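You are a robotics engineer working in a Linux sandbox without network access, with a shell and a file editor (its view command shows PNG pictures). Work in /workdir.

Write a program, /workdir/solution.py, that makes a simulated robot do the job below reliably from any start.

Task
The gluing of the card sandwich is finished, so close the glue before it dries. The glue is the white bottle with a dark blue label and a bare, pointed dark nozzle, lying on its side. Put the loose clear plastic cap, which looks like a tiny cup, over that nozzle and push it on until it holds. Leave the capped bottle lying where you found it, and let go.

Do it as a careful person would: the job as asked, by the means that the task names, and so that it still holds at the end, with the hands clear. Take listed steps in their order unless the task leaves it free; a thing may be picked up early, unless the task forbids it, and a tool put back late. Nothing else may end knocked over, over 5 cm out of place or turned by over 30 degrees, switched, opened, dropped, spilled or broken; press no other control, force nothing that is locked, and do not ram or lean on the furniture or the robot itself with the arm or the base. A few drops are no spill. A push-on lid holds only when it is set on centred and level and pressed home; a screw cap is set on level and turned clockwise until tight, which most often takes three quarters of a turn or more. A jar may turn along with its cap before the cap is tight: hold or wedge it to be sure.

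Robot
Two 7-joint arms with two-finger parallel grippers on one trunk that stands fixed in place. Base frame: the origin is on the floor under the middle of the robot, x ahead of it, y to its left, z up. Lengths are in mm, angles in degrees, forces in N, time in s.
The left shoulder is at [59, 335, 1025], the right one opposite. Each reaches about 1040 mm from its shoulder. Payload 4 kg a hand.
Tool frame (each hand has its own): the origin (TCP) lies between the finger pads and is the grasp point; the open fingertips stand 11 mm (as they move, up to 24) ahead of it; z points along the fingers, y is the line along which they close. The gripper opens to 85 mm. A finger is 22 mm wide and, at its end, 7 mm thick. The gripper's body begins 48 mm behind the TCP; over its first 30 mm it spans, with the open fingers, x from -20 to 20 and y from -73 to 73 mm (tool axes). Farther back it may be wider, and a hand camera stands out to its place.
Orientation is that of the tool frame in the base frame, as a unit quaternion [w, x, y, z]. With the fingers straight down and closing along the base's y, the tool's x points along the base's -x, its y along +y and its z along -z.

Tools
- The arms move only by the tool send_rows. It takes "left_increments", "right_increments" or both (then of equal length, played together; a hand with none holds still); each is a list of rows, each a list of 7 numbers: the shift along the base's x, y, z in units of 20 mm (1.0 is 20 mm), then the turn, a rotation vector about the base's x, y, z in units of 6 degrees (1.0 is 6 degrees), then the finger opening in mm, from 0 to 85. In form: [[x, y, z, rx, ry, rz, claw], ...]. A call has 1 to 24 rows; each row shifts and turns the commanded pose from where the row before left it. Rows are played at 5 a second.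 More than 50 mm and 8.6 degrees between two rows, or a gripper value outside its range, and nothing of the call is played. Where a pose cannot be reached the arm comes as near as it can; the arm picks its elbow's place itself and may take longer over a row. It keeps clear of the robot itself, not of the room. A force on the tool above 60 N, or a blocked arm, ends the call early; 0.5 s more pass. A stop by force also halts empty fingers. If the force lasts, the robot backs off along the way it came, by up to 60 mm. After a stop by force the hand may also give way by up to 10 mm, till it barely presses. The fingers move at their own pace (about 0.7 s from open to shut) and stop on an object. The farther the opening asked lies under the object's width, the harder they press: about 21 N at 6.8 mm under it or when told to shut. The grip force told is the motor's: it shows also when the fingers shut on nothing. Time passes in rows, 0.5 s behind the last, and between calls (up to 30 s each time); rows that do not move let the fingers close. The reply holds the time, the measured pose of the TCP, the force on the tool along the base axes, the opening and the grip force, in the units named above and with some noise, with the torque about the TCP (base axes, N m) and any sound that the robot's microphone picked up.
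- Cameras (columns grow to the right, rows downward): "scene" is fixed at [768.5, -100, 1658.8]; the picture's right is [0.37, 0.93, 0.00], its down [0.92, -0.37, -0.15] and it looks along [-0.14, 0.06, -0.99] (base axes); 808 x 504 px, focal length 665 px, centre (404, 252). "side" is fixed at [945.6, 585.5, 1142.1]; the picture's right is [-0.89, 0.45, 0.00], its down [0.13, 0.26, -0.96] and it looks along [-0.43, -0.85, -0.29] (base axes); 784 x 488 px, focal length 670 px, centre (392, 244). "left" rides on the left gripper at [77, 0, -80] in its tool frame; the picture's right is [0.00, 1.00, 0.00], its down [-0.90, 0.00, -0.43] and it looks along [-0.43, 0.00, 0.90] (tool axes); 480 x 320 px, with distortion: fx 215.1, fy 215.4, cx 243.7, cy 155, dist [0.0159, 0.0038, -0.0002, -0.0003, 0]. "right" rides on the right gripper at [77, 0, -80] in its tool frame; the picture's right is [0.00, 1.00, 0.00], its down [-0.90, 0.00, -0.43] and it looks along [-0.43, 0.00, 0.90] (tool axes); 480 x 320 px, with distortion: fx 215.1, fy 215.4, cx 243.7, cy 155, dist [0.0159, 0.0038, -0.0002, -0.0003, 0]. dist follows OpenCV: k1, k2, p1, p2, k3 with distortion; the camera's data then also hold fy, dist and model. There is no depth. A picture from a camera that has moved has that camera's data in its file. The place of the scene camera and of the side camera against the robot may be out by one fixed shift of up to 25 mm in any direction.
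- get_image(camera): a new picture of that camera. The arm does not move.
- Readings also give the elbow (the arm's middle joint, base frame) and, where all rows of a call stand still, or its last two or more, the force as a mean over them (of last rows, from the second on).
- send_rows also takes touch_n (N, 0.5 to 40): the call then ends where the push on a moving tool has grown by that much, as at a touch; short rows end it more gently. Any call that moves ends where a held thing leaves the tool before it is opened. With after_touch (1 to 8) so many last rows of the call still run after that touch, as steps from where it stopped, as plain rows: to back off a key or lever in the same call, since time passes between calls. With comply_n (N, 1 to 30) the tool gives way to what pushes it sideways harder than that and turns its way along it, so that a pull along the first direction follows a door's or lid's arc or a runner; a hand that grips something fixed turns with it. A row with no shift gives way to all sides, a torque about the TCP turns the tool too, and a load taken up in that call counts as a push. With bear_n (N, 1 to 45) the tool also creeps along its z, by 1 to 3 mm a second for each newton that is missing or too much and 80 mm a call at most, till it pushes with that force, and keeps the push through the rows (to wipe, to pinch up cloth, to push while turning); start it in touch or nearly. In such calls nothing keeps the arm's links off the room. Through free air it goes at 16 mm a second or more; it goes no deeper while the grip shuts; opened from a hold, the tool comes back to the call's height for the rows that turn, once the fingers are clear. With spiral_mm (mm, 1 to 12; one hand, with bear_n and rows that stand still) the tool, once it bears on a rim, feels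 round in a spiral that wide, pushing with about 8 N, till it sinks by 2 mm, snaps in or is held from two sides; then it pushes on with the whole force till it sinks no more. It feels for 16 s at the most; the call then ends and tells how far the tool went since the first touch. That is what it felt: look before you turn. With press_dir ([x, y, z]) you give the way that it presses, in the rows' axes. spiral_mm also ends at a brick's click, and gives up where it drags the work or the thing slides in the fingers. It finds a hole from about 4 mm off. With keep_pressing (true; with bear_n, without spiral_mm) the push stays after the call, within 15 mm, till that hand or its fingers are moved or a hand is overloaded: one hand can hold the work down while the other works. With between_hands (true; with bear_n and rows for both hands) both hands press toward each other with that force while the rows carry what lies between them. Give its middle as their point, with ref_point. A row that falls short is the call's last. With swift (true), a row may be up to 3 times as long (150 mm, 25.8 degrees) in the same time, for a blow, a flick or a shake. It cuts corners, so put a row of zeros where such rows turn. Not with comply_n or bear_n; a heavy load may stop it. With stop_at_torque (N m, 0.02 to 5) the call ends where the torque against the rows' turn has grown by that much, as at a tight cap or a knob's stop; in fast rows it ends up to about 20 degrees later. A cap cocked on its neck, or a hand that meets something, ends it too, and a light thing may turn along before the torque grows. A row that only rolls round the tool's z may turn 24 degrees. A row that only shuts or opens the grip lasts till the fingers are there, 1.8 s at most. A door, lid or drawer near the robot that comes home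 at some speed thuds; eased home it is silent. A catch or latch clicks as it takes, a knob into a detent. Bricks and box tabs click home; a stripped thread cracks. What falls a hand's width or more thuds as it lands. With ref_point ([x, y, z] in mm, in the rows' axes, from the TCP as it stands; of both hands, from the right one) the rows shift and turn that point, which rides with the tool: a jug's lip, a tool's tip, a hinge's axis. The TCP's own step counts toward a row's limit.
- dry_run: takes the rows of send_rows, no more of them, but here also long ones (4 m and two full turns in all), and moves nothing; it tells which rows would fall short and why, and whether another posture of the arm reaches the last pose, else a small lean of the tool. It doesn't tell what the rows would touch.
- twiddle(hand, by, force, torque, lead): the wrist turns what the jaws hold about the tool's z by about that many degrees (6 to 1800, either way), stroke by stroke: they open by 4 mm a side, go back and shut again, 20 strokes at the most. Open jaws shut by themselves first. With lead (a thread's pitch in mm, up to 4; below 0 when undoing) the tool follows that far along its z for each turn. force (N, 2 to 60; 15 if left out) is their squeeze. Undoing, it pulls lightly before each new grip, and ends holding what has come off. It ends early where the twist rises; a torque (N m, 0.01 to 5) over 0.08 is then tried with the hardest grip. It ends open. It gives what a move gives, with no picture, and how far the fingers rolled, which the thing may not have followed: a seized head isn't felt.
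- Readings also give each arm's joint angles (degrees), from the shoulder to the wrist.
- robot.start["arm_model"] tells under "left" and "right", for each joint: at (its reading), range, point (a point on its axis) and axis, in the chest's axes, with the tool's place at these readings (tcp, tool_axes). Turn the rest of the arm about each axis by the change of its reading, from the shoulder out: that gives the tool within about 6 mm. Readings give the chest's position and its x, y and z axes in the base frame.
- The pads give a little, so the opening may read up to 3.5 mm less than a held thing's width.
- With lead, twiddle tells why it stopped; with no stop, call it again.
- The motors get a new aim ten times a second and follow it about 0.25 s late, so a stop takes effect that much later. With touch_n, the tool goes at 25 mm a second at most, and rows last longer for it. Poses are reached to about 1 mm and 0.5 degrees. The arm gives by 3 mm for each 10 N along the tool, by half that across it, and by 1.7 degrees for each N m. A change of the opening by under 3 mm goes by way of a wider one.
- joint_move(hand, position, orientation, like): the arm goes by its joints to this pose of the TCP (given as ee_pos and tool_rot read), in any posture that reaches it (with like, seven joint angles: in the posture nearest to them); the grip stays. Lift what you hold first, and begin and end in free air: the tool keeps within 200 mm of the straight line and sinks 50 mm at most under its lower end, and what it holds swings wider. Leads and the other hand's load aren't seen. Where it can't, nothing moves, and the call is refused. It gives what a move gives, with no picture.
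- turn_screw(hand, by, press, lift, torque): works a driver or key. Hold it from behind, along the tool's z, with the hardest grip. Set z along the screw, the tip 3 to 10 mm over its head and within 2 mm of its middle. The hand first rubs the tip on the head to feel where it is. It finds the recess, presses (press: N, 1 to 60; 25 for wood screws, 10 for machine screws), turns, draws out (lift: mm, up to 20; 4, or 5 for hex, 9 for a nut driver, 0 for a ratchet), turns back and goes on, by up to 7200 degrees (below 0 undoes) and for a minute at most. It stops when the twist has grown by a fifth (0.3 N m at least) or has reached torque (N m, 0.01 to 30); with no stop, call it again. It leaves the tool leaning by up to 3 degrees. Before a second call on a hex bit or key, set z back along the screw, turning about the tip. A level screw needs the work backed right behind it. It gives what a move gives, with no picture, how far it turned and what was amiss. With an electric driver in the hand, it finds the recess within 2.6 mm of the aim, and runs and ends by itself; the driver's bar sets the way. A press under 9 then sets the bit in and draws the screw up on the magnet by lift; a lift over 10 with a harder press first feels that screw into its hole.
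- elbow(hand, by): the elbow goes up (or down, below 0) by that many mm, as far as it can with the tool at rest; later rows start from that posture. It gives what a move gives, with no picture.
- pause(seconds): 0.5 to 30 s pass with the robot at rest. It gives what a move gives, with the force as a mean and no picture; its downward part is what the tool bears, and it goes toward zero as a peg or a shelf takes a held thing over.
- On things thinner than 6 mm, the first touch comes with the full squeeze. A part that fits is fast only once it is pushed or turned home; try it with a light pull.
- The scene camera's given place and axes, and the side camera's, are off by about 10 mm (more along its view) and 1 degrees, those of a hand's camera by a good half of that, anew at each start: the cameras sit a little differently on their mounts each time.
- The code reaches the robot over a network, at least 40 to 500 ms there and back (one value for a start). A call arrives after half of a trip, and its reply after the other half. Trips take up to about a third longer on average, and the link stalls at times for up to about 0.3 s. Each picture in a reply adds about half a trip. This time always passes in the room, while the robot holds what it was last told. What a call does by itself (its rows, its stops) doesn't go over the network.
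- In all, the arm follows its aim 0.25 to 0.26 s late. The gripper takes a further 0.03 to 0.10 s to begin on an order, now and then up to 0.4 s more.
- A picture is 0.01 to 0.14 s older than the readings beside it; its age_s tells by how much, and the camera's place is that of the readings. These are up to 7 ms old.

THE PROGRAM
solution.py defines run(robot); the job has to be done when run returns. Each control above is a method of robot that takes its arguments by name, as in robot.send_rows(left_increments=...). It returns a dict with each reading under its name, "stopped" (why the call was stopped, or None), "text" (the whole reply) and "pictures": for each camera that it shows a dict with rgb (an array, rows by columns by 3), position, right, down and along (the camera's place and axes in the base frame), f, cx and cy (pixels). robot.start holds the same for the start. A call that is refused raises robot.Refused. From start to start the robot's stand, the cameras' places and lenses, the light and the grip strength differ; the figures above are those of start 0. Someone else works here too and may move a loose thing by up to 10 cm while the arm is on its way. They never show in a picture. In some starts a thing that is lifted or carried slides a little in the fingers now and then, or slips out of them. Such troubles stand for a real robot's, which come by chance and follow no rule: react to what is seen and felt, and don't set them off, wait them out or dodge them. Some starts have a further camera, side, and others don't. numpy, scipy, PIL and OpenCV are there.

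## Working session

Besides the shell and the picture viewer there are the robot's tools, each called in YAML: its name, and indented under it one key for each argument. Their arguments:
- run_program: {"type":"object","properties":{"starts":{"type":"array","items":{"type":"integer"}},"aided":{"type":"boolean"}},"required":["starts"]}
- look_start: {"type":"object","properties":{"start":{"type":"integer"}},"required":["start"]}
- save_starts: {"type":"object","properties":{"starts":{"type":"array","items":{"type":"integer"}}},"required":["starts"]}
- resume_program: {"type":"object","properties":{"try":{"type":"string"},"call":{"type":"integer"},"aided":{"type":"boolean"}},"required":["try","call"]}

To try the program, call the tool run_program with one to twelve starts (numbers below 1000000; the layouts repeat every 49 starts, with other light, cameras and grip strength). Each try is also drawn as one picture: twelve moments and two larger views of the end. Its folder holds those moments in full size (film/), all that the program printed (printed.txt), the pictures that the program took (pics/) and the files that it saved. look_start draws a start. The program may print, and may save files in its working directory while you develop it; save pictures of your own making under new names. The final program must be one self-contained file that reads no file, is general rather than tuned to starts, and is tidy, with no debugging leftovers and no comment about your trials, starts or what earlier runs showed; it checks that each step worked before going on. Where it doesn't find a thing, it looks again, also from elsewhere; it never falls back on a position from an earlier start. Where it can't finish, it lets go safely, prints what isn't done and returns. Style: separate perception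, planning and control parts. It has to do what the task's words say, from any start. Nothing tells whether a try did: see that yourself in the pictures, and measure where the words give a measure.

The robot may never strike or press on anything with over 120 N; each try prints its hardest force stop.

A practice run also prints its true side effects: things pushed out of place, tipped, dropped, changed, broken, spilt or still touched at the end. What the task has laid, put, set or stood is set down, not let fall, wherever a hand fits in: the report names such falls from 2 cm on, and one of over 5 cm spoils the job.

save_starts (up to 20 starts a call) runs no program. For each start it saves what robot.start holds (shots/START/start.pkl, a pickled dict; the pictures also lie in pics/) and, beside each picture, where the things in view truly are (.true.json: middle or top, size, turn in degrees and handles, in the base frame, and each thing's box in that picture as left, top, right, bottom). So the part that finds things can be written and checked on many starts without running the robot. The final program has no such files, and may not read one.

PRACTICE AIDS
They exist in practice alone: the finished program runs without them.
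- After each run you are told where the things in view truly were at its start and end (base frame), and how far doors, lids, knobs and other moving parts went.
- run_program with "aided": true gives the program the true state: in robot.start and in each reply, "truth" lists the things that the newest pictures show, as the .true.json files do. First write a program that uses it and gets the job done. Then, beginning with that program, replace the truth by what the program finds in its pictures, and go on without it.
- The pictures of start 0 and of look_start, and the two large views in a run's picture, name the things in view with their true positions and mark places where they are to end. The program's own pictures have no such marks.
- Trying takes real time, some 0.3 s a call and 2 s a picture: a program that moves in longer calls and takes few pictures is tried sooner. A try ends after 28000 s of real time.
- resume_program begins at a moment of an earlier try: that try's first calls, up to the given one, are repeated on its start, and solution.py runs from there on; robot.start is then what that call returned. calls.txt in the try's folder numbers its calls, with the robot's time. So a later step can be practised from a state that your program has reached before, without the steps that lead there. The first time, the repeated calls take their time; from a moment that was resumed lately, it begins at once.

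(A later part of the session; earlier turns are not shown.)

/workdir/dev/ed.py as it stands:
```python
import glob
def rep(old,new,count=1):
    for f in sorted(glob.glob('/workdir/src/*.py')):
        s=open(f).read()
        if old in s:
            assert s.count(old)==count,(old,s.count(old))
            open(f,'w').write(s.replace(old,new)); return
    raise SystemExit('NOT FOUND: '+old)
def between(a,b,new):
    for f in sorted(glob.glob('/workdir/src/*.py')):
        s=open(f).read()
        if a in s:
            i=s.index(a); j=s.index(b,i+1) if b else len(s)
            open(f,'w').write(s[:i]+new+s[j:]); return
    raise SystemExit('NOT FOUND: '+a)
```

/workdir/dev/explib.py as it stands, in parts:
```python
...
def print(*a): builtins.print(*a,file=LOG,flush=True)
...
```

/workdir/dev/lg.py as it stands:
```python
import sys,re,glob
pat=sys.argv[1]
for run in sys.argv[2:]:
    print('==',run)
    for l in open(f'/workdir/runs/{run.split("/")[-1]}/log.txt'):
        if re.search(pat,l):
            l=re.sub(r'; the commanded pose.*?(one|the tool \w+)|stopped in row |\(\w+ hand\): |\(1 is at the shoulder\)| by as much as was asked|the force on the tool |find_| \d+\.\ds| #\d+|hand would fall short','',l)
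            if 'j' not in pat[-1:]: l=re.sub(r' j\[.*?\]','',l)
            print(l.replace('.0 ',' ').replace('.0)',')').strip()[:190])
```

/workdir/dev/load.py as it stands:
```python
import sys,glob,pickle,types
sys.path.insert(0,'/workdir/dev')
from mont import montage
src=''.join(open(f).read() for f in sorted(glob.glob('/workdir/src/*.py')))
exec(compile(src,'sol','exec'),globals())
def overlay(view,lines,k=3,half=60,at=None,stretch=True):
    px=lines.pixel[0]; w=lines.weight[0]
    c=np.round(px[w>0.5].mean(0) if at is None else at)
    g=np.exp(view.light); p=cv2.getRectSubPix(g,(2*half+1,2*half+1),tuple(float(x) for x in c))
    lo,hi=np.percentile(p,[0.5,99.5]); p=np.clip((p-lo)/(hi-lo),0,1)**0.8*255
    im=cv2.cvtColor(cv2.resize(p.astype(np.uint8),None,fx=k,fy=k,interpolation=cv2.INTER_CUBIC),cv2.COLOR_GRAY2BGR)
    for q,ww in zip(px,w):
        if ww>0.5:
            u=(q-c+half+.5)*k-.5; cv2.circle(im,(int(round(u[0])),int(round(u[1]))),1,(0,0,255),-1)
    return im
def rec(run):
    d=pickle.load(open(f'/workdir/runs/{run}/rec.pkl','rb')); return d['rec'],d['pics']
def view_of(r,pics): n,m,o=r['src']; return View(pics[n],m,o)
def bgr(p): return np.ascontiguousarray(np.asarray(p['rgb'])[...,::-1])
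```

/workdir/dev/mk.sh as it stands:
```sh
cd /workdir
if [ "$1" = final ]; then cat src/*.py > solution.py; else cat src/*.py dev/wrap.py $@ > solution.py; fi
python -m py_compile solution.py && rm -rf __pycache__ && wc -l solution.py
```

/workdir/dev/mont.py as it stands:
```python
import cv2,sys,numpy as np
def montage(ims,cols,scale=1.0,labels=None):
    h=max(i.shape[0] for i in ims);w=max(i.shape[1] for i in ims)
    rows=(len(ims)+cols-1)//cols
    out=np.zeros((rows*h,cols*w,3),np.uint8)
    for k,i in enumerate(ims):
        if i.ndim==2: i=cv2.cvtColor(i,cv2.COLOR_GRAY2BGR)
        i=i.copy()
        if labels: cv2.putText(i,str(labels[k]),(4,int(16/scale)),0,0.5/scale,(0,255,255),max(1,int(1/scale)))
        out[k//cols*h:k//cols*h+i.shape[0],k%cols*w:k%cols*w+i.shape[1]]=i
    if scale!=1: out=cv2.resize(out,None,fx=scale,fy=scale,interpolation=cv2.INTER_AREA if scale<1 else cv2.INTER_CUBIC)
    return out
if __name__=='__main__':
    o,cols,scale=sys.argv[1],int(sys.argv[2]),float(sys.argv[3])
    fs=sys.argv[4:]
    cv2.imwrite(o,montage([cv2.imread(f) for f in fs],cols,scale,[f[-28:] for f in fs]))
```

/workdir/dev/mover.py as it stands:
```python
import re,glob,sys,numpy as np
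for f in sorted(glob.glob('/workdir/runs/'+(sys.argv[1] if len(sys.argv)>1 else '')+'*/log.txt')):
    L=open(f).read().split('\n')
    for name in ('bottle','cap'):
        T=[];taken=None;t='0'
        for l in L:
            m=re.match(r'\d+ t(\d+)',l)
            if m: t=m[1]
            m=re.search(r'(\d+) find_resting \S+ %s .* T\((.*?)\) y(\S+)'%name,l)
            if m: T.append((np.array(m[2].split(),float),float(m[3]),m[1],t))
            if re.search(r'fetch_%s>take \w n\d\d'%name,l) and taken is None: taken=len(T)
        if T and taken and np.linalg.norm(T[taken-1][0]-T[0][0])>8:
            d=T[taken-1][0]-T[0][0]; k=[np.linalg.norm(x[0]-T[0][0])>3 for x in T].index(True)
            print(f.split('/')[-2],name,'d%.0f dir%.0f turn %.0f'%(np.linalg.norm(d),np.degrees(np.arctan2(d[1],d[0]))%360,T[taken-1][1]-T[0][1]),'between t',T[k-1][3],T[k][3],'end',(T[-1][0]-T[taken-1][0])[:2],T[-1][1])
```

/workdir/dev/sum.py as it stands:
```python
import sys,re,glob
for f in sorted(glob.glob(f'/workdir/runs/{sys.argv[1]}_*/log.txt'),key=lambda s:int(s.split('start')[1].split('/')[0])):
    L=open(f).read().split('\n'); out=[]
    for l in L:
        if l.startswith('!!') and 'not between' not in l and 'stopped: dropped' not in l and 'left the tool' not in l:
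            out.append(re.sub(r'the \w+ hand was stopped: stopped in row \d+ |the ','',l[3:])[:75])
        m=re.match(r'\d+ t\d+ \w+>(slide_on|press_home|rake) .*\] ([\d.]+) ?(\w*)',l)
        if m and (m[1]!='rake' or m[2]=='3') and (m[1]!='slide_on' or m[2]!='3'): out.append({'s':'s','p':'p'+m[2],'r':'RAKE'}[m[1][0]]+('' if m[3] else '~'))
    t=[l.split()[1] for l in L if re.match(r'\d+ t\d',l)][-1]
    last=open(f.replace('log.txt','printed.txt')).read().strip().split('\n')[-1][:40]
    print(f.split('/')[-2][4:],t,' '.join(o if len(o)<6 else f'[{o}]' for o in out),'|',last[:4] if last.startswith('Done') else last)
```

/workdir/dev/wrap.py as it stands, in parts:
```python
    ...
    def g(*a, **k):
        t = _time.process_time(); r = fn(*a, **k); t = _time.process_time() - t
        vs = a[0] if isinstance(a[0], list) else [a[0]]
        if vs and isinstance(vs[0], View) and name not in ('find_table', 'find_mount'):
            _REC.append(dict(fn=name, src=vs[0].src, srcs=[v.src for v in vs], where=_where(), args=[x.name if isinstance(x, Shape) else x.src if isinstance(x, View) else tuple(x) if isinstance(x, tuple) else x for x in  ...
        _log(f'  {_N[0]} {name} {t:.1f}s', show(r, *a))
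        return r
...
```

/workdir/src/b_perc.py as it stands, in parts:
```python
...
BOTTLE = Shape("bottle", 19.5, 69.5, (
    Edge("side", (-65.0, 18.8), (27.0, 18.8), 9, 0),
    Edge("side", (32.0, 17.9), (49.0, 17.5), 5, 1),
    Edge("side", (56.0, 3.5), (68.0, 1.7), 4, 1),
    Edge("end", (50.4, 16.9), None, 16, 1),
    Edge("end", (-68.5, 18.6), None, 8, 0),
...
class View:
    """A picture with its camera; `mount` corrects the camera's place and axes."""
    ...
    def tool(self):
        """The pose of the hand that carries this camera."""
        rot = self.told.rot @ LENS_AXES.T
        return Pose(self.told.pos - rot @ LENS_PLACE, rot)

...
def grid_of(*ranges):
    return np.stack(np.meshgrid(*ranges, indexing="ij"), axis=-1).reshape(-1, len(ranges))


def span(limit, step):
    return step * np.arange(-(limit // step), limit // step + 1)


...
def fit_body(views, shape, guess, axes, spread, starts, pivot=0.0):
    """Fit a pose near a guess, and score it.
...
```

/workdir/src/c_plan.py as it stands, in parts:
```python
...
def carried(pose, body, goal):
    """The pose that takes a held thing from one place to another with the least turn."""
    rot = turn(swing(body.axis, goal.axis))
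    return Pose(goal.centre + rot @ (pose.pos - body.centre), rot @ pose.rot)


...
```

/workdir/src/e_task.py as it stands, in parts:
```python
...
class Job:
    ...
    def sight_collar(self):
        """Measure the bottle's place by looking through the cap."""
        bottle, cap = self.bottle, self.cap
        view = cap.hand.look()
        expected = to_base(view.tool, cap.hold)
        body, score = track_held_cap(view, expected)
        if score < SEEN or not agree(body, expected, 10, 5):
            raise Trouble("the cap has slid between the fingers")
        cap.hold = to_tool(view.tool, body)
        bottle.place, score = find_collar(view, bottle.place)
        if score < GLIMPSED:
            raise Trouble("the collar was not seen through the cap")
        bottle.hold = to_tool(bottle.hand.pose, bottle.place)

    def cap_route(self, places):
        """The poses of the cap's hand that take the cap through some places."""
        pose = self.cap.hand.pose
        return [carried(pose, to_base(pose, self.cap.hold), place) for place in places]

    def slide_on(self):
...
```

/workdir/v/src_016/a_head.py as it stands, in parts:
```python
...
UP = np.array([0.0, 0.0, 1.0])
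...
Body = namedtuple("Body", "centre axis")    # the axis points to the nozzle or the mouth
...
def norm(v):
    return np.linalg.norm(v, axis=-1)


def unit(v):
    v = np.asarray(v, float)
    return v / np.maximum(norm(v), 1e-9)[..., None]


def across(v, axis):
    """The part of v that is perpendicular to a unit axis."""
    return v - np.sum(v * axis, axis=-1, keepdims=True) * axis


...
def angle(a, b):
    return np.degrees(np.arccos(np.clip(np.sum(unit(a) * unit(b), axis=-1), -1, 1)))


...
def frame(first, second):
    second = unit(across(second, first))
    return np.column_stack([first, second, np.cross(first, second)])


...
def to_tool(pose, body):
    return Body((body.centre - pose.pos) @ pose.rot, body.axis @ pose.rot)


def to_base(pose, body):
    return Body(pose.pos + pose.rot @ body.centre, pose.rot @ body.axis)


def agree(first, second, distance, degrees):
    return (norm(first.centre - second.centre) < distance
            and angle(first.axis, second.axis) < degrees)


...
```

```bash
cd /workdir && PYTHONPATH=dev python - <<'EOF'
from ed import *
rep('''        pose = self.cap.hand.pose
        return [carried(pose, to_base(pose, self.cap.hold), place) for place in places]
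''','''        return [carried(self.cap.hand.pose, self.cap.place, place) for place in places]
''')
rep('''        cap.hold = to_tool(view.tool, body)
        bottle.place, score''','''        cap.place, cap.hold = body, to_tool(view.tool, body)
        bottle.place, score''')
EOF
python dev/lg.py 'track|collar|slide_on L|!!|find_held_cap' 022_start21 | cut -c1-135 | tail -22; python dev/lg.py 'rake|make_room|!!' 022_start18 | cut -c1-150 | sed -n '4,30p'
```

```text
108 held_cap (752.3 83.8 811.3) h-60 p-30 0.84 slid(2.4 -0.1 -0.9) 0.9 T(752 83 812) y91 t59
122 track_held_cap 0.62 slid(0 0 0) 0.0
122 collar (848.2 -86.2 801.9) h120 p8 0.79 moved(-0.9 -1.1 1.4) T(846 -86 803) y32 t82 C(791 13 819) y-177 t80
123 t195 join>slide_on L n11 (797.2 -10.4 821.8) F(-0.2 -0.2 -0.5) ask32 w39.9 g23.2 og7.3 3
124 track_held_cap 0.71 slid(0 0 0) 0.0
124 collar (847.9 -86.2 801.6) h120 p8 0.81 moved(0.1 -0.2 -0.2) T(846 -86 803) y32 t82 C(811 -19 813) y-177 t80
125 t197 join>slide_on L n21 (800.2 -16.2 820.3) F(-0.5 0.1 -0.9) ask32 w39.9 g23.8 og6.9 2.5 8 changed
126 t199 join>slide_on L n3 (797.4 -12.1 821.1) F(0.7 -1.4 -0.1) ask32 w39.9 g23.5 og7 3
127 track_held_cap 0.69 slid(0 0 0) 0.0
127 collar (848.5 -88 801.8) h120 p9 0.80 moved(0.3 0.8 0.1) T(847 -88 803) y33 t82 C(811 -21 812) y-177 t81
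128 t201 join>slide_on L n21 (801.2 -18.5 819.8) F(-0.4 0 0.1) ask32 w39.9 g23.9 og6.5 2.5 8 changed
129 t202 join>slide_on L n3 (798.3 -13.3 821.6) F(-0.4 0.1 0.3) ask32 w39.9 g23.4 og6.8 3
130 track_held_cap 0.72 slid(0.7 0 0) 8.3
!! slide_on>sight_collar the cap has slid between the fingers
136 held_cap (753.2 84.5 811.4) h-63 p-31 0.59 slid(2.6 -0.1 -2.3) 2.6 T(752 84 812) y97 t59
139 held_cap (753.1 86.4 810.6) h-33 p-27 0.75 slid(2.4 0 -2.3) 2.5 T(752 85 811) y115 t63
145 track_held_cap 0.66 slid(0 0 0) 0.0
145 collar (847.1 -82.6 803.4) h120 p9 0.56 moved(1.6 -0.4 1.3) T(846 -84 804) y32 t82 C(788 15 823) y175 t81
146 t218 join>slide_on L n10 (792 -7.7 825.5) F(0.9 0.1 0.6) ask32 w39.9 g23.3 og7.4 3
147 track_held_cap 0.74 slid(0 0 0) 0.0
147 collar (847.4 -83.7 803.2) h120 p9 0.76 moved(-1.1 0.1 -0.3) T(846 -84 804) y32 t82 C(807 -16 817) y176 t81
148 t222 join>slide_on L n21 (803.1 -28.5 821.1) F(-0.3 0.5 -0.8) ask32 w39.9 g23.6 og7.1 2.5 18 changed
!! bring_together>check_grips the bottle is not between the fingers
41 t115 examine>make_room L n5 (755 128.8 819.8) F(0.3 0.7 -0.1) ask32 w39.3 g39.6 og0.1
!! DROP left bring_together>inspect_cap
!! bring_together>inspect_cap the left hand was stopped: dropped
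!! inspect_cap>check_grips the cap is not between the fingers
82 t193 examine>make_room R n19 (811.3 -382.3 796.2) F(0.7 0.2 0.1) ask37.9 w38.9 g6.6 og0
86 reach_over>rake dry left : row 4, 5 (row 4: joint 4 at its end ; short by 12 mm and 1 degrees; another posture of the arm r
87 reach_over>rake dry left : row 4, 5 (row 4: joint 4 at its end ; short by 12 mm and 1 degrees; another posture of the arm r
89 t204 reach_over>rake L n9 (902.2 -148 835.9) F(0.5 -0.3 0.5) ask85 w85.3 g0.1 og6.4
90 t206 reach_over>rake L n3 (902.2 -147.9 835.5) F(-0.9 0.5 -0.6) ask4 w4.5 g0.1 og6.4
91 t207 reach_over>rake L n10 (902.2 -147.9 835.5) F(0 0.7 0.6) ask4 w4.5 g0.1 og6.3 2   SHORT
!! reach_over>rake the left hand fell short
98 reach_over>rake dry left : row 2, 3 (row 2: joint 4 at its end ; short by 11 mm and 2 degrees; another posture of the arm r
99 reach_over>rake dry left : row 2, 3 (row 2: joint 4 at its end ; short by 13 mm and 1 degrees; another posture of the arm r
100 reach_over>rake dry left : row 2, 3 (row 2: joint 4 at its end ; short by 3 mm and 0 degrees; another posture of the arm re
101 reach_over>rake dry left : row 2, 3 (row 2: joint 4 at its end ; short by 4 mm and 0 degrees; another posture of the arm re
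103 t225 reach_over>rake L n5 (900.3 -150.3 838.2) F(0.7 0.1 0.4) ask85 w84.7 g0 og6
104 t227 reach_over>rake L n3 (900.1 -150 837.6) F(-0.1 -0.3 0.1) ask4 w3.8 g0.1 og6.1
105 t229 reach_over>rake L n9 (901.5 -148.4 805.6) F(0.4 1.1 -0.6) ask4 w3.8 g0.1 og6.2 2
106 t234 reach_over>rake L n20 (855.9 -95.9 821) F(0.7 -0.5 0.3) ask4 w3.8 g0.1 og6.6 3
107 t236 reach_over>rake L n4 (855.7 -95.9 851.4) F(-0.5 -0.6 0.1) ask4 w3.8 g0 og6.2
115 t251 reach_over>rake L n5 (877.2 -123.8 832.8) F(0.6 -0.6 -0.6) ask85 w85.1 g0.1 og6
116 t253 reach_over>rake L n3 (877 -124 833.4) F(0.1 -0.4 -1) ask4 w4.4 g0 og6.5
117 t256 reach_over>rake L n9 (877.9 -124.6 802.2) F(0.2 0 0.8) ask4 w4.4 g0 og6.2 2
118 t259 reach_over>rake L n19 (853.8 -90.2 815.9) F(2.2 -0.4 2.2) ask4 w4.4 g0 og5.8 3 13 changed
119 t261 reach_over>rake L n4 (852.3 -89.7 844.3) F(0.7 -0.8 -0.4) ask4 w4.4 g0.1 og5.6
127 t276 reach_over>rake L n5 (864.9 -106.8 832.8) F(-0.5 -0.1 0.3) ask85 w84.9 g0 og5.9
```

```bash
cd /workdir && PYTHONPATH=dev python - <<'EOF'
from ed import *
rep('agree(body, expected, 10, 5)','agree(body, expected, 10, 3)')
EOF
sh dev/mk.sh
```

```text
1510 solution.py
```

run_program:
  starts: [24,25,26,27,28,29,30,31,32,33,34,35]
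  aided: true

```text
start 24: the program ran to its end; ended at 168 s after 83 calls; force stops 0; side effects: none; picture: runs/023_start24/film.png
truly, at the start (base frame, mm): glue bottle middle [791.0, -213.0, 779.0], turned 155.0 degrees; clear glue cap middle [820.0, 100.0, 779.0], turned -90.0 degrees
truly, at the end (base frame, mm): glue bottle middle [793.0, -213.0, 780.0], turned 157.0 degrees; clear glue cap middle [772.0, -262.0, 781.0], turned 157.0 degrees
truly, parts that move: inner tile bottom flap turns from 180 (shut) to 0 (open) degrees: 12.1 at the start, 12.1 to 12.1 on the way, 12.1 at the end; inner tile right flap turns from 180 (shut) to 0 (open) degrees: 28.1 at the start, 28.1 to 28.1 on the way, 28.1 at the end; outer tile bottom flap turns from 180 (shut) to 0 (open) degrees: 10.1 at the start, 10.1 to 10.1 on the way, 10.1 at the end; inner tile left flap turns from 180 (shut) to 0 (open) degrees: 16.1 at the start, 16.1 to 16.1 on the way, 16.1 at the end; outer tile right flap turns from 180 (shut) to 0 (open) degrees: 14.1 at the start, 14.1 to 14.1 on the way, 14.1 at the end; outer tile left flap turns from 180 (shut) to 0 (open) degrees: 9.1 at the start, 9.1 to 9.1 on the way, 9.1 at the end; inner tile top flap turns from 180 (shut) to 0 (open) degrees: 34.1 at the start, 34.1 to 34.1 on the way, 34.1 at the end
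Trouble: the right hand fell short.
Done: the glue is closed and lies where it was found.

start 25: the program ran to its end; ended at 176 s after 71 calls; force stops 0; side effects: none; picture: runs/023_start25/film.png
truly, at the start (base frame, mm): glue bottle middle [741.0, -213.0, 779.0], turned 155.0 degrees; clear glue cap middle [770.0, 100.0, 779.0], turned -90.0 degrees
truly, at the end (base frame, mm): glue bottle middle [740.0, -213.0, 780.0], turned 155.0 degrees; clear glue cap middle [717.0, -261.0, 781.0], turned 155.0 degrees
truly, parts that move: inner tile bottom flap turns from 180 (shut) to 0 (open) degrees: 12.1 at the start, 12.1 to 12.1 on the way, 12.1 at the end; inner tile right flap turns from 180 (shut) to 0 (open) degrees: 28.1 at the start, 28.1 to 28.1 on the way, 28.1 at the end; outer tile bottom flap turns from 180 (shut) to 0 (open) degrees: 10.1 at the start, 10.1 to 10.1 on the way, 10.1 at the end; inner tile left flap turns from 180 (shut) to 0 (open) degrees: 16.1 at the start, 16.1 to 16.1 on the way, 16.1 at the end; outer tile right flap turns from 180 (shut) to 0 (open) degrees: 14.1 at the start, 14.1 to 14.1 on the way, 14.1 at the end; outer tile left flap turns from 180 (shut) to 0 (open) degrees: 9.1 at the start, 9.1 to 9.1 on the way, 9.1 at the end; inner tile top flap turns from 180 (shut) to 0 (open) degrees: 34.1 at the start, 34.1 to 34.1 on the way, 34.1 at the end
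Done: the glue is closed and lies where it was found.

start 26: the program ran to its end; ended at 179 s after 93 calls; force stops 0; side effects: none; picture: runs/023_start26/film.png
truly, at the start (base frame, mm): glue bottle middle [791.0, -113.0, 779.0], turned 155.0 degrees; clear glue cap middle [820.0, 200.0, 779.0], turned -90.0 degrees
truly, at the end (base frame, mm): glue bottle middle [787.0, -113.0, 780.0], turned 155.0 degrees; clear glue cap middle [765.0, -161.0, 781.0], turned 155.0 degrees
truly, parts that move: inner tile bottom flap turns from 180 (shut) to 0 (open) degrees: 12.1 at the start, 12.1 to 12.1 on the way, 12.1 at the end; inner tile right flap turns from 180 (shut) to 0 (open) degrees: 28.1 at the start, 28.1 to 28.1 on the way, 28.1 at the end; outer tile bottom flap turns from 180 (shut) to 0 (open) degrees: 10.1 at the start, 10.1 to 10.1 on the way, 10.1 at the end; inner tile left flap turns from 180 (shut) to 0 (open) degrees: 16.1 at the start, 16.1 to 16.1 on the way, 16.1 at the end; outer tile right flap turns from 180 (shut) to 0 (open) degrees: 14.1 at the start, 14.1 to 14.1 on the way, 14.1 at the end; inner tile top flap turns from 180 (shut) to 0 (open) degrees: 34.1 at the start, 34.1 to 34.1 on the way, 34.1 at the end; outer tile left flap turns from 180 (shut) to 0 (open) degrees: 9.1 at the start, 9.1 to 9.1 on the way, 9.1 at the end
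Done: the glue is closed and lies where it was found.

start 27: the program ran to its end; ended at 194 s after 101 calls; force stops 0; side effects: none; picture: runs/023_start27/film.png
truly, at the start (base frame, mm): glue bottle middle [841.0, -163.0, 779.0], turned 155.0 degrees; clear glue cap middle [870.0, 150.0, 779.0], turned -90.0 degrees
truly, at the end (base frame, mm): glue bottle middle [848.0, -163.0, 780.0], turned 155.0 degrees; clear glue cap middle [825.0, -211.0, 781.0], turned 155.0 degrees
truly, parts that move: inner tile bottom flap turns from 180 (shut) to 0 (open) degrees: 12.1 at the start, 12.1 to 12.1 on the way, 12.1 at the end; inner tile right flap turns from 180 (shut) to 0 (open) degrees: 28.1 at the start, 28.1 to 28.1 on the way, 28.1 at the end; outer tile bottom flap turns from 180 (shut) to 0 (open) degrees: 10.1 at the start, 10.1 to 10.1 on the way, 10.1 at the end; inner tile left flap turns from 180 (shut) to 0 (open) degrees: 16.1 at the start, 16.1 to 16.1 on the way, 16.1 at the end; outer tile right flap turns from 180 (shut) to 0 (open) degrees: 14.1 at the start, 14.1 to 14.1 on the way, 14.1 at the end; outer tile left flap turns from 180 (shut) to 0 (open) degrees: 9.1 at the start, 9.1 to 9.1 on the way, 9.1 at the end; inner tile top flap turns from 180 (shut) to 0 (open) degrees: 34.1 at the start, 34.1 to 34.1 on the way, 34.1 at the end
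Done: the glue is closed and lies where it was found.

start 28: the program ran to its end; ended at 184 s after 73 calls; force stops 0; side effects: none; picture: runs/023_start28/film.png
truly, at the start (base frame, mm): glue bottle middle [741.0, -163.0, 779.0], turned 155.0 degrees
truly, at the end (base frame, mm): glue bottle middle [737.0, -163.0, 780.0], turned -26.0 degrees; clear glue cap middle [714.0, -211.0, 781.0], turned 154.0 degrees
truly, parts that move: inner tile bottom flap turns from 180 (shut) to 0 (open) degrees: 12.1 at the start, 12.1 to 12.1 on the way, 12.1 at the end; inner tile right flap turns from 180 (shut) to 0 (open) degrees: 28.1 at the start, 28.1 to 28.1 on the way, 28.1 at the end; outer tile bottom flap turns from 180 (shut) to 0 (open) degrees: 10.1 at the start, 10.1 to 10.1 on the way, 10.1 at the end; inner tile left flap turns from 180 (shut) to 0 (open) degrees: 16.1 at the start, 16.1 to 16.1 on the way, 16.1 at the end; outer tile right flap turns from 180 (shut) to 0 (open) degrees: 14.1 at the start, 14.1 to 14.1 on the way, 14.1 at the end; outer tile left flap turns from 180 (shut) to 0 (open) degrees: 9.1 at the start, 9.1 to 9.1 on the way, 9.1 at the end; inner tile top flap turns from 180 (shut) to 0 (open) degrees: 34.1 at the start, 34.1 to 34.1 on the way, 34.1 at the end
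Done: the glue is closed and lies where it was found.

start 29: the program ran to its end; ended at 178 s after 76 calls; force stops 0; side effects: none; picture: runs/023_start29/film.png
truly, at the start (base frame, mm): glue bottle middle [791.0, -163.0, 779.0], turned 155.0 degrees; clear glue cap middle [820.0, 150.0, 779.0], turned -90.0 degrees
truly, at the end (base frame, mm): glue bottle middle [792.0, -162.0, 780.0], turned 155.0 degrees; clear glue cap middle [770.0, -210.0, 781.0], turned 155.0 degrees
truly, parts that move: inner tile bottom flap turns from 180 (shut) to 0 (open) degrees: 12.1 at the start, 12.1 to 12.1 on the way, 12.1 at the end; inner tile left flap turns from 180 (shut) to 0 (open) degrees: 16.1 at the start, 16.1 to 16.1 on the way, 16.1 at the end; outer tile bottom flap turns from 180 (shut) to 0 (open) degrees: 10.1 at the start, 10.1 to 10.1 on the way, 10.1 at the end; inner tile right flap turns from 180 (shut) to 0 (open) degrees: 28.1 at the start, 28.1 to 28.1 on the way, 28.1 at the end; outer tile right flap turns from 180 (shut) to 0 (open) degrees: 14.1 at the start, 14.1 to 14.1 on the way, 14.1 at the end; inner tile top flap turns from 180 (shut) to 0 (open) degrees: 34.1 at the start, 34.1 to 34.1 on the way, 34.1 at the end; outer tile left flap turns from 180 (shut) to 0 (open) degrees: 9.1 at the start, 9.1 to 9.1 on the way, 9.1 at the end; outer tile top flap turns from 180 (shut) to 0 (open) degrees: 30.1 at the start, 30.1 to 30.1 on the way, 30.1 at the end
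Done: the glue is closed and lies where it was found.

start 30: the program ran to its end; ended at 177 s after 88 calls; force stops 0; side effects: none; picture: runs/023_start30/film.png
truly, at the start (base frame, mm): glue bottle middle [791.0, -213.0, 779.0], turned 155.0 degrees; clear glue cap middle [820.0, 100.0, 779.0], turned -90.0 degrees
truly, at the end (base frame, mm): glue bottle middle [791.0, -212.0, 780.0], turned 155.0 degrees; clear glue cap middle [768.0, -261.0, 781.0], turned 155.0 degrees
truly, parts that move: inner tile bottom flap turns from 180 (shut) to 0 (open) degrees: 12.1 at the start, 12.1 to 12.1 on the way, 12.1 at the end; inner tile right flap turns from 180 (shut) to 0 (open) degrees: 28.1 at the start, 28.1 to 28.1 on the way, 28.1 at the end; outer tile bottom flap turns from 180 (shut) to 0 (open) degrees: 10.1 at the start, 10.1 to 10.1 on the way, 10.1 at the end; inner tile left flap turns from 180 (shut) to 0 (open) degrees: 16.1 at the start, 16.1 to 16.1 on the way, 16.1 at the end; outer tile right flap turns from 180 (shut) to 0 (open) degrees: 14.1 at the start, 14.1 to 14.1 on the way, 14.1 at the end; outer tile left flap turns from 180 (shut) to 0 (open) degrees: 9.1 at the start, 9.1 to 9.1 on the way, 9.1 at the end; inner tile top flap turns from 180 (shut) to 0 (open) degrees: 34.1 at the start, 34.1 to 34.1 on the way, 34.1 at the end
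Done: the glue is closed and lies where it was found.

start 31: the program ran to its end; ended at 162 s after 72 calls; force stops 0; side effects: none; picture: runs/023_start31/film.png
truly, at the start (base frame, mm): glue bottle middle [741.0, -213.0, 779.0], turned 155.0 degrees; clear glue cap middle [770.0, 100.0, 779.0], turned -90.0 degrees
truly, at the end (base frame, mm): glue bottle middle [740.0, -214.0, 780.0], turned 156.0 degrees; clear glue cap middle [718.0, -262.0, 781.0], turned 156.0 degrees
truly, parts that move: inner tile bottom flap turns from 180 (shut) to 0 (open) degrees: 12.1 at the start, 12.1 to 12.1 on the way, 12.1 at the end; inner tile right flap turns from 180 (shut) to 0 (open) degrees: 28.1 at the start, 28.1 to 28.1 on the way, 28.1 at the end; outer tile bottom flap turns from 180 (shut) to 0 (open) degrees: 10.1 at the start, 10.1 to 10.1 on the way, 10.1 at the end; inner tile left flap turns from 180 (shut) to 0 (open) degrees: 16.1 at the start, 16.1 to 16.1 on the way, 16.1 at the end; outer tile right flap turns from 180 (shut) to 0 (open) degrees: 14.1 at the start, 14.1 to 14.1 on the way, 14.1 at the end; outer tile left flap turns from 180 (shut) to 0 (open) degrees: 9.1 at the start, 9.1 to 9.1 on the way, 9.1 at the end; inner tile top flap turns from 180 (shut) to 0 (open) degrees: 34.1 at the start, 34.1 to 34.1 on the way, 34.1 at the end
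Done: the glue is closed and lies where it was found.

start 32: the program ran to its end; ended at 178 s after 91 calls; force stops 0; side effects: none; picture: runs/023_start32/film.png
truly, at the start (base frame, mm): glue bottle middle [791.0, -113.0, 779.0], turned 155.0 degrees
truly, at the end (base frame, mm): glue bottle middle [790.0, -114.0, 780.0], turned 156.0 degrees; clear glue cap middle [768.0, -162.0, 781.0], turned 156.0 degrees
truly, parts that move: inner tile bottom flap turns from 180 (shut) to 0 (open) degrees: 12.1 at the start, 12.1 to 12.1 on the way, 12.1 at the end; inner tile right flap turns from 180 (shut) to 0 (open) degrees: 28.1 at the start, 28.1 to 28.1 on the way, 28.1 at the end; outer tile bottom flap turns from 180 (shut) to 0 (open) degrees: 10.1 at the start, 10.1 to 10.1 on the way, 10.1 at the end; inner tile left flap turns from 180 (shut) to 0 (open) degrees: 16.1 at the start, 16.1 to 16.1 on the way, 16.1 at the end; outer tile right flap turns from 180 (shut) to 0 (open) degrees: 14.1 at the start, 14.1 to 14.1 on the way, 14.1 at the end; inner tile top flap turns from 180 (shut) to 0 (open) degrees: 34.1 at the start, 34.1 to 34.1 on the way, 34.1 at the end; outer tile left flap turns from 180 (shut) to 0 (open) degrees: 9.1 at the start, 9.1 to 9.1 on the way, 9.1 at the end
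Done: the glue is closed and lies where it was found.

start 33: the program ran to its end; ended at 351 s after 243 calls; force stops 0; side effects: none; picture: runs/023_start33/film.png
truly, at the start (base frame, mm): glue bottle middle [841.0, -163.0, 779.0], turned 155.0 degrees
truly, at the end (base frame, mm): glue bottle middle [843.0, -164.0, 780.0], turned -24.0 degrees; clear glue cap middle [820.0, -212.0, 781.0], turned 154.0 degrees
truly, parts that move: inner tile bottom flap turns from 180 (shut) to 0 (open) degrees: 12.1 at the start, 12.1 to 12.1 on the way, 12.1 at the end; inner tile right flap turns from 180 (shut) to 0 (open) degrees: 28.1 at the start, 28.1 to 28.1 on the way, 28.1 at the end; outer tile bottom flap turns from 180 (shut) to 0 (open) degrees: 10.1 at the start, 10.1 to 10.1 on the way, 10.1 at the end; inner tile left flap turns from 180 (shut) to 0 (open) degrees: 16.1 at the start, 16.1 to 16.1 on the way, 16.1 at the end; outer tile right flap turns from 180 (shut) to 0 (open) degrees: 14.1 at the start, 14.1 to 14.1 on the way, 14.1 at the end; outer tile left flap turns from 180 (shut) to 0 (open) degrees: 9.1 at the start, 9.1 to 9.1 on the way, 9.1 at the end; inner tile top flap turns from 180 (shut) to 0 (open) degrees: 34.1 at the start, 34.1 to 34.1 on the way, 34.1 at the end
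Trouble: the bottle is not between the fingers.
Trouble: the bottle is not between the fingers.
Trouble: the bottle is not between the fingers.
Trouble: the right hand was stopped: stopped in row 13 (right hand): the held thing left the tool; the commanded pose is now the measured one.
Trouble: the cap is not between the fingers.
Trouble: the bottle is not between the fingers.
Done: the glue is closed and lies where it was found.

start 34: the program ran to its end; ended at 172 s after 76 calls; force stops 0; side effects: none; picture: runs/023_start34/film.png
truly, at the start (base frame, mm): glue bottle middle [741.0, -163.0, 779.0], turned 155.0 degrees; clear glue cap middle [770.0, 150.0, 779.0], turned -90.0 degrees
truly, at the end (base frame, mm): glue bottle middle [743.0, -162.0, 780.0], turned 156.0 degrees; clear glue cap middle [721.0, -211.0, 781.0], turned 156.0 degrees
truly, parts that move: inner tile bottom flap turns from 180 (shut) to 0 (open) degrees: 12.1 at the start, 12.1 to 12.1 on the way, 12.1 at the end; inner tile right flap turns from 180 (shut) to 0 (open) degrees: 28.1 at the start, 28.1 to 28.1 on the way, 28.1 at the end; outer tile bottom flap turns from 180 (shut) to 0 (open) degrees: 10.1 at the start, 10.1 to 10.1 on the way, 10.1 at the end; inner tile left flap turns from 180 (shut) to 0 (open) degrees: 16.1 at the start, 16.1 to 16.1 on the way, 16.1 at the end; outer tile right flap turns from 180 (shut) to 0 (open) degrees: 14.1 at the start, 14.1 to 14.1 on the way, 14.1 at the end; outer tile left flap turns from 180 (shut) to 0 (open) degrees: 9.1 at the start, 9.1 to 9.1 on the way, 9.1 at the end; inner tile top flap turns from 180 (shut) to 0 (open) degrees: 34.1 at the start, 34.1 to 34.1 on the way, 34.1 at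 the end
Done: the glue is closed and lies where it was found.

start 35: the program ran to its end; ended at 200 s after 112 calls; force stops 0; side effects: none; picture: runs/023_start35/film.png
truly, at the start (base frame, mm): glue bottle middle [791.0, -163.0, 779.0], turned 155.0 degrees; clear glue cap middle [820.0, 150.0, 779.0], turned -90.0 degrees
truly, at the end (base frame, mm): glue bottle middle [787.0, -163.0, 780.0], turned 154.0 degrees; clear glue cap middle [764.0, -211.0, 781.0], turned 154.0 degrees
truly, parts that move: inner tile bottom flap turns from 180 (shut) to 0 (open) degrees: 12.1 at the start, 12.1 to 12.1 on the way, 12.1 at the end; inner tile right flap turns from 180 (shut) to 0 (open) degrees: 28.1 at the start, 28.1 to 28.1 on the way, 28.1 at the end; outer tile bottom flap turns from 180 (shut) to 0 (open) degrees: 10.1 at the start, 10.1 to 10.1 on the way, 10.1 at the end; inner tile left flap turns from 180 (shut) to 0 (open) degrees: 16.1 at the start, 16.1 to 16.1 on the way, 16.1 at the end; outer tile right flap turns from 180 (shut) to 0 (open) degrees: 14.1 at the start, 14.1 to 14.1 on the way, 14.1 at the end; outer tile left flap turns from 180 (shut) to 0 (open) degrees: 9.1 at the start, 9.1 to 9.1 on the way, 9.1 at the end; inner tile top flap turns from 180 (shut) to 0 (open) degrees: 34.1 at the start, 34.1 to 34.1 on the way, 34.1 at the end; outer tile top flap turns from 180 (shut) to 0 (open) degrees: 30.1 at the start, 30.1 to 30.1 on the way, 30.1 at the end
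Done: the glue is closed and lies where it was found.
```

```bash
cd /workdir; python dev/sum.py 023 | sed 's/bring_together/bt/g' | cut -c1-250; python dev/mover.py 023; python dev/lg.py '!!|SHORT|left the|thud|resting.* (cap|bottle)|rake . n[12]' 023_start33 | cut -c1-160 | tail -n +10; python dev/lg.py '!!|SHORT.*j' 023_start24;  grep SHORT runs/023_start24/log.txt
```

```text
start24 t166 s p13 p3 [put_back>set_down right hand fell short] | Done
start25 t173 s p13 p3 | Done
start26 t176 s s p13 p3 | Done
start27 t191 s s s p13 p18 p3 | Done
start28 t181 s s p13 p3 | Done
start29 t174 s p13 p18 p3 | Done
start30 t173 s s p13 p3 | Done
start31 t159 s p13 p3 | Done
start32 t174 s p13 p18 p3 | Done
start33 t346 s p13 p3 | Done
start34 t169 s p13~ p18 p3 | Done
start35 t197 s s s s p13 p18 p3 | Done
023_start27 bottle d73 dir60 turn -1 between t 18 35 end [-30. -63.] 155.0
023_start28 bottle d97 dir256 turn -164 between t 19 38 end [19. 94.] -26.0
18 resting cap (869.3 150.3 781.3) h-72 p-90 0.71 next 0.33 0.30 T(870 150 779) y-90 t0
24 resting bottle (839.9 -162.4 779.7) h-114 p-0 0.61 next 0.23 0.21 T(841 -163 779) y155 t90
52 t105 join>bring_together R n24 (841.8 -140.9 812.4) F(0.7 0 -0.5) ask37.3 w37 g0 og25.4  8 the held thing left the tool
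!! join>bring_together the right hand was stopped: 8 the held thing left the tool
!! bring_together>check_grips the bottle is not between the fingers
58 resting bottle (851.8 -165.5 779.6) h-105 p-0 0.70 next 0.40 0.28 T(852 -165 779) y165 t90
61 resting bottle (851.1 -164.8 779.5) h-105 p-0 0.64 next 0.35 0.24 T(852 -165 779) y165 t90
89 t142 join>bring_together R n24 (847.4 -129.6 827.1) F(0 -0.4 -0.5) ask37.3 w36.9 g0 og25.7  18 the held thing left the tool
!! join>bring_together the right hand was stopped: 18 the held thing left the tool
!! bring_together>check_grips the bottle is not between the fingers
96 resting bottle (892.6 -115.8 780.2) h-41 p-0 0.60 next 0.22 0.21 T(893 -116 780) y49 t90
102 resting bottle (891.9 -115.2 779.6) h-41 p-0 0.47 next 0.22 0.17 T(893 -116 780) y49 t90
125 t184 join>bring_together R n24 (852.7 -105 820.7) F(-0.4 0.6 -0.3) ask37.3 w37.3 g0 og26  18 the held thing left the tool
!! join>bring_together the right hand was stopped: 18 the held thing left the tool
!! bring_together>check_grips the bottle is not between the fingers
135 resting bottle (886 -101.8 780) h18 p-0 0.60 next 0.29 0.24 T(886 -101 780) y108 t90
138 resting bottle (885.6 -102 780) h18 p-0 0.68 next 0.25 0.22 T(886 -101 780) y108 t90
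154 t221 join>bring_together R n14 (809 -110.3 806.8) F(0.9 -0.4 -0.6) ask37.3 w38.7 g3.4 og24.3  13 the held thing left the tool
!! join>bring_together the right hand was stopped: 13 the held thing left the tool
166 t229 join>bring_together L n24 (874 99.3 824) F(-0.3 -0.2 1.3) ask32 w32.3 g0.5 og3.1  14 the held thing left the tool
!! join>bring_together the left hand was stopped: 14 the held thing left the tool
!! bring_together>check_grips the cap is not between the fingers
174 resting cap (873.2 73.8 779.7) h-77 p-90 0.81 next 0.46 0.45 T(873 73 779) y-107 t0
!! hover_over>check_grips the bottle is not between the fingers
179 resting cap (872.7 74 781.1) h-87 p-90 0.68 next 0.32 0.31 T(873 73 779) y-107 t0
188 resting bottle (854.5 -140.8 780.1) h73 p-0 0.69 next 0.31 0.28 T(855 -140 779) y163 t90
194 resting bottle (854.4 -140.8 778.8) h73 p-0 0.50 next 0.22 0.22 T(855 -140 779) y163 t90
237 resting bottle (843.9 -164.8 779.3) h-117 p0 0.48 next 0.30 0.25 T(843 -164 780) y-24 t90
== 023_start24
!! put_back>set_down the right hand fell short
67 t139 put_back>set_down R n24 (754.5 -188.4 805.0) F(0.1 0.8 -1.4) ask34.0 w39.2 g22.7 og0.1 j[1, 122, -101, -16]    SHORT
```

```bash
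cd /workdir && python dev/lg.py 'fetch_bottle>take R|bring_together R|meetings|grasps|held_bottle' 023_start33 | sed -E 's/ F\([^)]*\)//' | cut -c1-125; grep -h "bring_together R" runs/023_*/log.txt | grep -o "ask[0-9.]* w[0-9.]* g[0-9.]*" | tr '\n' ';' | cut -c1-900
```

```text
== 023_start33
15 plan_grasps 0.5 o64 z(0.6 -0.2 -0.8) (-1.3 0 13.5) h180 p50
21 plan_grasps 3.5 o64 z(0.3 0.1 -0.9) (-16.4 0 12.6) h180 p-15
25 t87 fetch_bottle>take R n3 (824.9 -157.4 845.7) ask64 w64.4 g0.1 og25.6
26 t91 fetch_bottle>take R n15 (841.6 -148.6 795.2) ask64 w64.4 g0.1 og25.5 4
27 t92 fetch_bottle>take R n3 (841.7 -148.6 795.6) ask37.3 w38.4 g5.2 og25.5
28 plan_meetings 4.1 (847.8 -84.7 802.8) h110 p8 zb(0.4 0 -0.9) zc(0.7 -0.5 -0.5)
52 t105 join>bring_together R n24 (841.8 -140.9 812.4) ask37.3 w37 g0 og25.4  8 the held thing left the tool
58 plan_grasps 4.1 o64 z(0.4 0.2 -0.9) (-16.4 0 12.6) h180 p-15
62 t125 fetch_bottle>take R n3 (829.7 -160.7 843.5) ask64 w64.3 g0 og26
63 t128 fetch_bottle>take R n15 (848.8 -151.5 794.5) ask64 w64.3 g0.2 og25.3 4
64 t130 fetch_bottle>take R n3 (849 -151.4 794.9) ask37.3 w39.4 g5.7 og25.8
65 plan_meetings 4 (847.8 -84.7 802.2) h110 p8 zb(0.4 0 -0.9) zc(0.7 -0.5 -0.5)
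89 t142 join>bring_together R n24 (847.4 -129.6 827.1) ask37.3 w36.9 g0 og25.7  18 the held thing left the tool
98 plan_grasps 11 o48 z(0.3 0.4 -0.9) (-17 0 17) h180 p0
103 t168 fetch_bottle>take R n3 (855.6 -131.4 843.3) ask48 w47.8 g0.2 og25.5
104 t172 fetch_bottle>take R n16 (872.8 -110.1 794.5) ask48 w47.8 g0.1 og25.9 4
105 t174 fetch_bottle>take R n3 (872.9 -110 794.8) ask37.3 w39.3 g5 og26.1
106 plan_meetings 3.1 (847.8 -84.7 802.3) h90 p8 zb(0.4 0.1 -0.9) zc(0.4 -0.7 -0.6)
125 t184 join>bring_together R n24 (852.7 -105 820.7) ask37.3 w37.3 g0 og26  18 the held thing left the tool
135 plan_grasps 100.3 o64 z(0.5 0.2 -0.9) (14.7 0 22.5) h0 p30
139 t207 fetch_bottle>take R n3 (837.5 -117.3 841.1) ask64 w64 g0 og25.8
140 t211 fetch_bottle>take R n16 (859.9 -108.4 791.4) ask64 w64 g0 og25.6 4
141 t213 fetch_bottle>take R n3 (860 -108.4 791.6) ask37.3 w38.8 g4.9 og25.4
142 plan_meetings 6.3 (847.8 -84.7 802.5) h80 p8 zb(0.3 0.6 -0.8) zc(0.4 -0.8 -0.5)
154 t221 join>bring_together R n14 (809 -110.3 806.8) ask37.3 w38.7 g3.4 og24.3  13 the held thing left the tool
154 plan_meetings 6.2 (847.8 -84.7 802.5) h80 p8 zb(0.3 0.6 -0.8) zc(0.4 -0.8 -0.5)
162 t225 join>bring_together R n4 (840.6 -107.6 810.3) ask37.3 w38.1 g2.4 og25.5
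163 held_bottle (845.3 -91.6 800.6) h80 p8 0.24 slid(-8.5 -0.4 0.2) 0.5 T(857 -79 782) y159 t94
174 plan_grasps 0.5 o64 z(0.6 -0.2 -0.8) (-1.3 0 13.5) h180 p50
176 plan_grasps 0.5 o64 z(0.6 -0.2 -0.8) (-1.3 0 13.5) h180 p50
190 plan_grasps 5.8 o64 z(0.4 -0.1 -0.9) (-17 0 17) h180 p0
195 t275 fetch_bottle>take R n3 (821.5 -148.1 842.8) ask64 w64.3 g0.1 og32.2
196 t279 fetch_bottle>take R n15 (843.1 -156.1 793.4) ask64 w64.2 g0.2 og32 4
197 t280 fetch_bottle>take R n3 (843.1 -156.2 794.2) ask37.3 w39.5 g5.7 og32.5
198 plan_meetings 3.1 (847.8 -84.7 802) h90 p8 zb(0.4 0.1 -0.9) zc(0.5 -0.7 -0.6)
205 t288 join>bring_together R n6 (840.8 -103.1 814.5) ask37.3 w39.5 g5.4 og31.9
206 held_bottle (847.2 -83.3 801.8) h90 p7 0.60 slid(1.1 0.1 0.2) 0.3 T(848 -83 802) y-175 t82
220 held_bottle (850.1 -98.5 799.8) h88 p6 0.55 slid(-1.3 0.3 -0.1) 0.7 T(851 -98 800) y-177 t83
ask37.3 w39.2 g5.7;ask37.3 w39.2 g5.5;ask37.3 w39.3 g5.6;ask37.3 w39.3 g5.5;ask37.3 w39.2 g5.4;ask37.3 w39.2 g5.6;ask37.3 w39.1 g6.7;ask37.3 w39.1 g6.4;ask37.3 w39.1 g5.5;ask37.3 w39.1 g5.7;ask37.3 w38.9 g4.6;ask37.3 w38.9 g4.4;ask37.4 w39.2 g5.1;ask37.4 w39.2 g5.5;ask37.3 w39.1 g6.1;ask37.3 w39.1 g6.4;ask37.3 w39.4 g5.9;ask37.3 w39.4 g5.7;ask37.3 w37.0 g0.0;ask37.3 w36.9 g0.0;ask37.3 w37.3 g0.0;ask37.3 w38.7 g3.4;ask37.3 w38.1 g2.4;ask37.3 w39.5 g5.4;ask37.3 w39.4 g6.1;ask37.3 w39.4 g5.7;ask36.8 w39.0 g6.3;ask36.8 w39.0 g6.8;
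```

```bash
cd /workdir && export OMP_NUM_THREADS=1 && cat > dev/t_slide.py <<'EOF'
from load import *
np.set_printoptions(precision=0,suppress=True)
for run in sys.argv[1:]:
    run=run.split('/')[-1]
    try: R,P=rec(run)
    except Exception: continue
    out=[]
    for r in R:
        if r['fn'] not in('find_held_bottle',): continue
        k='bottle'
        if k not in r['truth']: continue
        v=View(P[r['src'][0]]); g=Body(*r['args'][0]); d=(r['truth'][k]['centre']-g.centre)@frame(g.axis,-UP)
        if norm(d)>3.2: out.append(f"{r['src'][0]}:{d}")
    n=open(f'runs/{run}/log.txt').read()
    L,Rr=n.count('(left hand): the held thing left')//2,n.count('(right hand): the held thing left')//2
    if out or L or Rr: print(run,'lost L/R',L,Rr,*out)
EOF
python dev/t_slide.py runs/009_* runs/01[01247]_* runs/023_*; ls -d runs/009_* runs/01[01247]_* runs/023_* | wc -l
```

```text
009_start0 lost L/R 0 1 120:[ 1. -5.  4.]
011_start7 lost L/R 0 1
011_start8 lost L/R 0 2
012_start0 lost L/R 1 1
012_start12 lost L/R 0 4 190:[-24.   3.  -1.] 191:[-13.   4.  -1.] 192:[-17.   4.  -1.] 193:[-25.   4.  -1.] 194:[-13.   5.  -1.] 195:[-18.   5.  -1.] 196:[-8.  6. -2.] 197:[-13.   6.  -2.] 198:[-12.   6.  -2.]
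012_start14 lost L/R 0 0 150:[-9.  0.  1.]
012_start15 lost L/R 0 1
012_start4 lost L/R 0 0 64:[-2. -2.  3.] 90:[-1. -2.  3.]
012_start9 lost L/R 1 1
014_start15 lost L/R 0 0 137:[ 0.  3. -1.]
014_start16 lost L/R 2 0
014_start9 lost L/R 1 2
023_start29 lost L/R 0 0 59:[-7.  0.  1.]
023_start33 lost L/R 1 4 163:[ 3. 21. -9.]
023_start35 lost L/R 0 0 90:[-14.   2.  -1.]
44
```

```bash
cd /workdir && export OMP_NUM_THREADS=1 && cat > dev/t_hb.py <<'EOF'
from load import *
np.set_printoptions(precision=1,suppress=True,linewidth=160)
S=[]
for run in sorted(glob.glob('runs/01[48]_*')+glob.glob('runs/02[23]_*')):
    R,P=rec(run.split('/')[-1]); rs=[r for r in R if r['fn']=='find_held_bottle' and 'bottle' in r['truth']]
    for r in rs[:1]+rs[-1:]: S.append((view_of(r,P),Body(*r['args'][0]),r['truth']['bottle'],r is rs[-1]))
def fit(view,guess,sp,sinks):
    starts = grid_of(span(30, 1.5), span(1, 1), sinks, [0], [0], span(20, 4))
    return fit_body([view], BOTTLE, guess, frame(guess.axis, view.tool.rot[:, 1]), sp, starts, (view.tool.pos - guess.centre) @ guess.axis)
for sp,sinks in (([20, 0.3, 0.5, 0.01, 0.3, 2],span(8,4)),([20, 0.3, 3, 0.01, 0.3, 2],span(15,3)),([20, 0.3, 8, 0.01, 0.3, 1],span(15,3))):
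  for sink in (0,10):
    E=[]
    for v,g,t,capped in S[::1]:
        b,s=fit(v,g._replace(centre=g.centre-sink*unit(across(v.tool.rot[:,2],g.axis))),sp,sinks)
        E.append([*((b.centre-t['centre'])@frame(g.axis,UP)),angle(b.axis,UP)-t['tilt'],s,angle(g.axis,UP)-t['tilt']])
    print(sp,sink,len(E),*np.percentile(E,[0,5,50,95,100],axis=0).T[[0,1,3,4,5]])
EOF
python dev/t_hb.py
```

```text
[20, 0.3, 0.5, 0.01, 0.3, 2] 0 70 [-11.8  -1.7  -0.6   0.3   1.9] [-4.8 -2.  -0.   1.  20.4] [-11.5  -2.4   0.2   1.2   8.8] [0.2 0.3 0.5 0.7 0.7] [-16.5  -5.7  -0.    0.8   1.2]
[20, 0.3, 0.5, 0.01, 0.3, 2] 10 70 [-30.6 -18.2  -6.1   0.9   2.2] [ 1.8  5.7  7.6 10.3 28. ] [-7.1 -3.1  5.8  9.4 13.2] [0.1 0.2 0.3 0.4 0.5] [-16.5  -5.7  -0.    0.8   1.2]
[20, 0.3, 3, 0.01, 0.3, 2] 0 70 [-17.2  -3.8  -0.6   0.6   4.4] [-13.6  -3.4  -0.2   1.1   3.2] [-3.2 -2.3  0.   1.1  7.2] [0.2 0.3 0.5 0.7 0.7] [-16.5  -5.7  -0.    0.8   1.2]
[20, 0.3, 3, 0.01, 0.3, 2] 10 70 [-19.6  -4.   -0.7   0.4   1.1] [-3.2 -1.4  0.2  3.5 21.1] [-3.1 -1.9  0.2  1.4  7.6] [0.1 0.3 0.5 0.7 0.7] [-16.5  -5.7  -0.    0.8   1.2]
[20, 0.3, 8, 0.01, 0.3, 1] 0 70 [-18.4  -2.6  -0.6   1.5   4.1] [-13.7  -7.   -0.2   1.    4.1] [-15.4  -3.8  -0.    0.9   3.5] [0.2 0.3 0.5 0.7 0.7] [-16.5  -5.7  -0.    0.8   1.2]
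[20, 0.3, 8, 0.01, 0.3, 1] 10 70 [-19.8  -2.4  -0.6   0.5   1.9] [-7.5 -2.  -0.1  2.9  8.5] [-15.4  -3.7   0.    1.    3.6] [0.2 0.3 0.5 0.7 0.7] [-16.5  -5.7  -0.    0.8   1.2]
```

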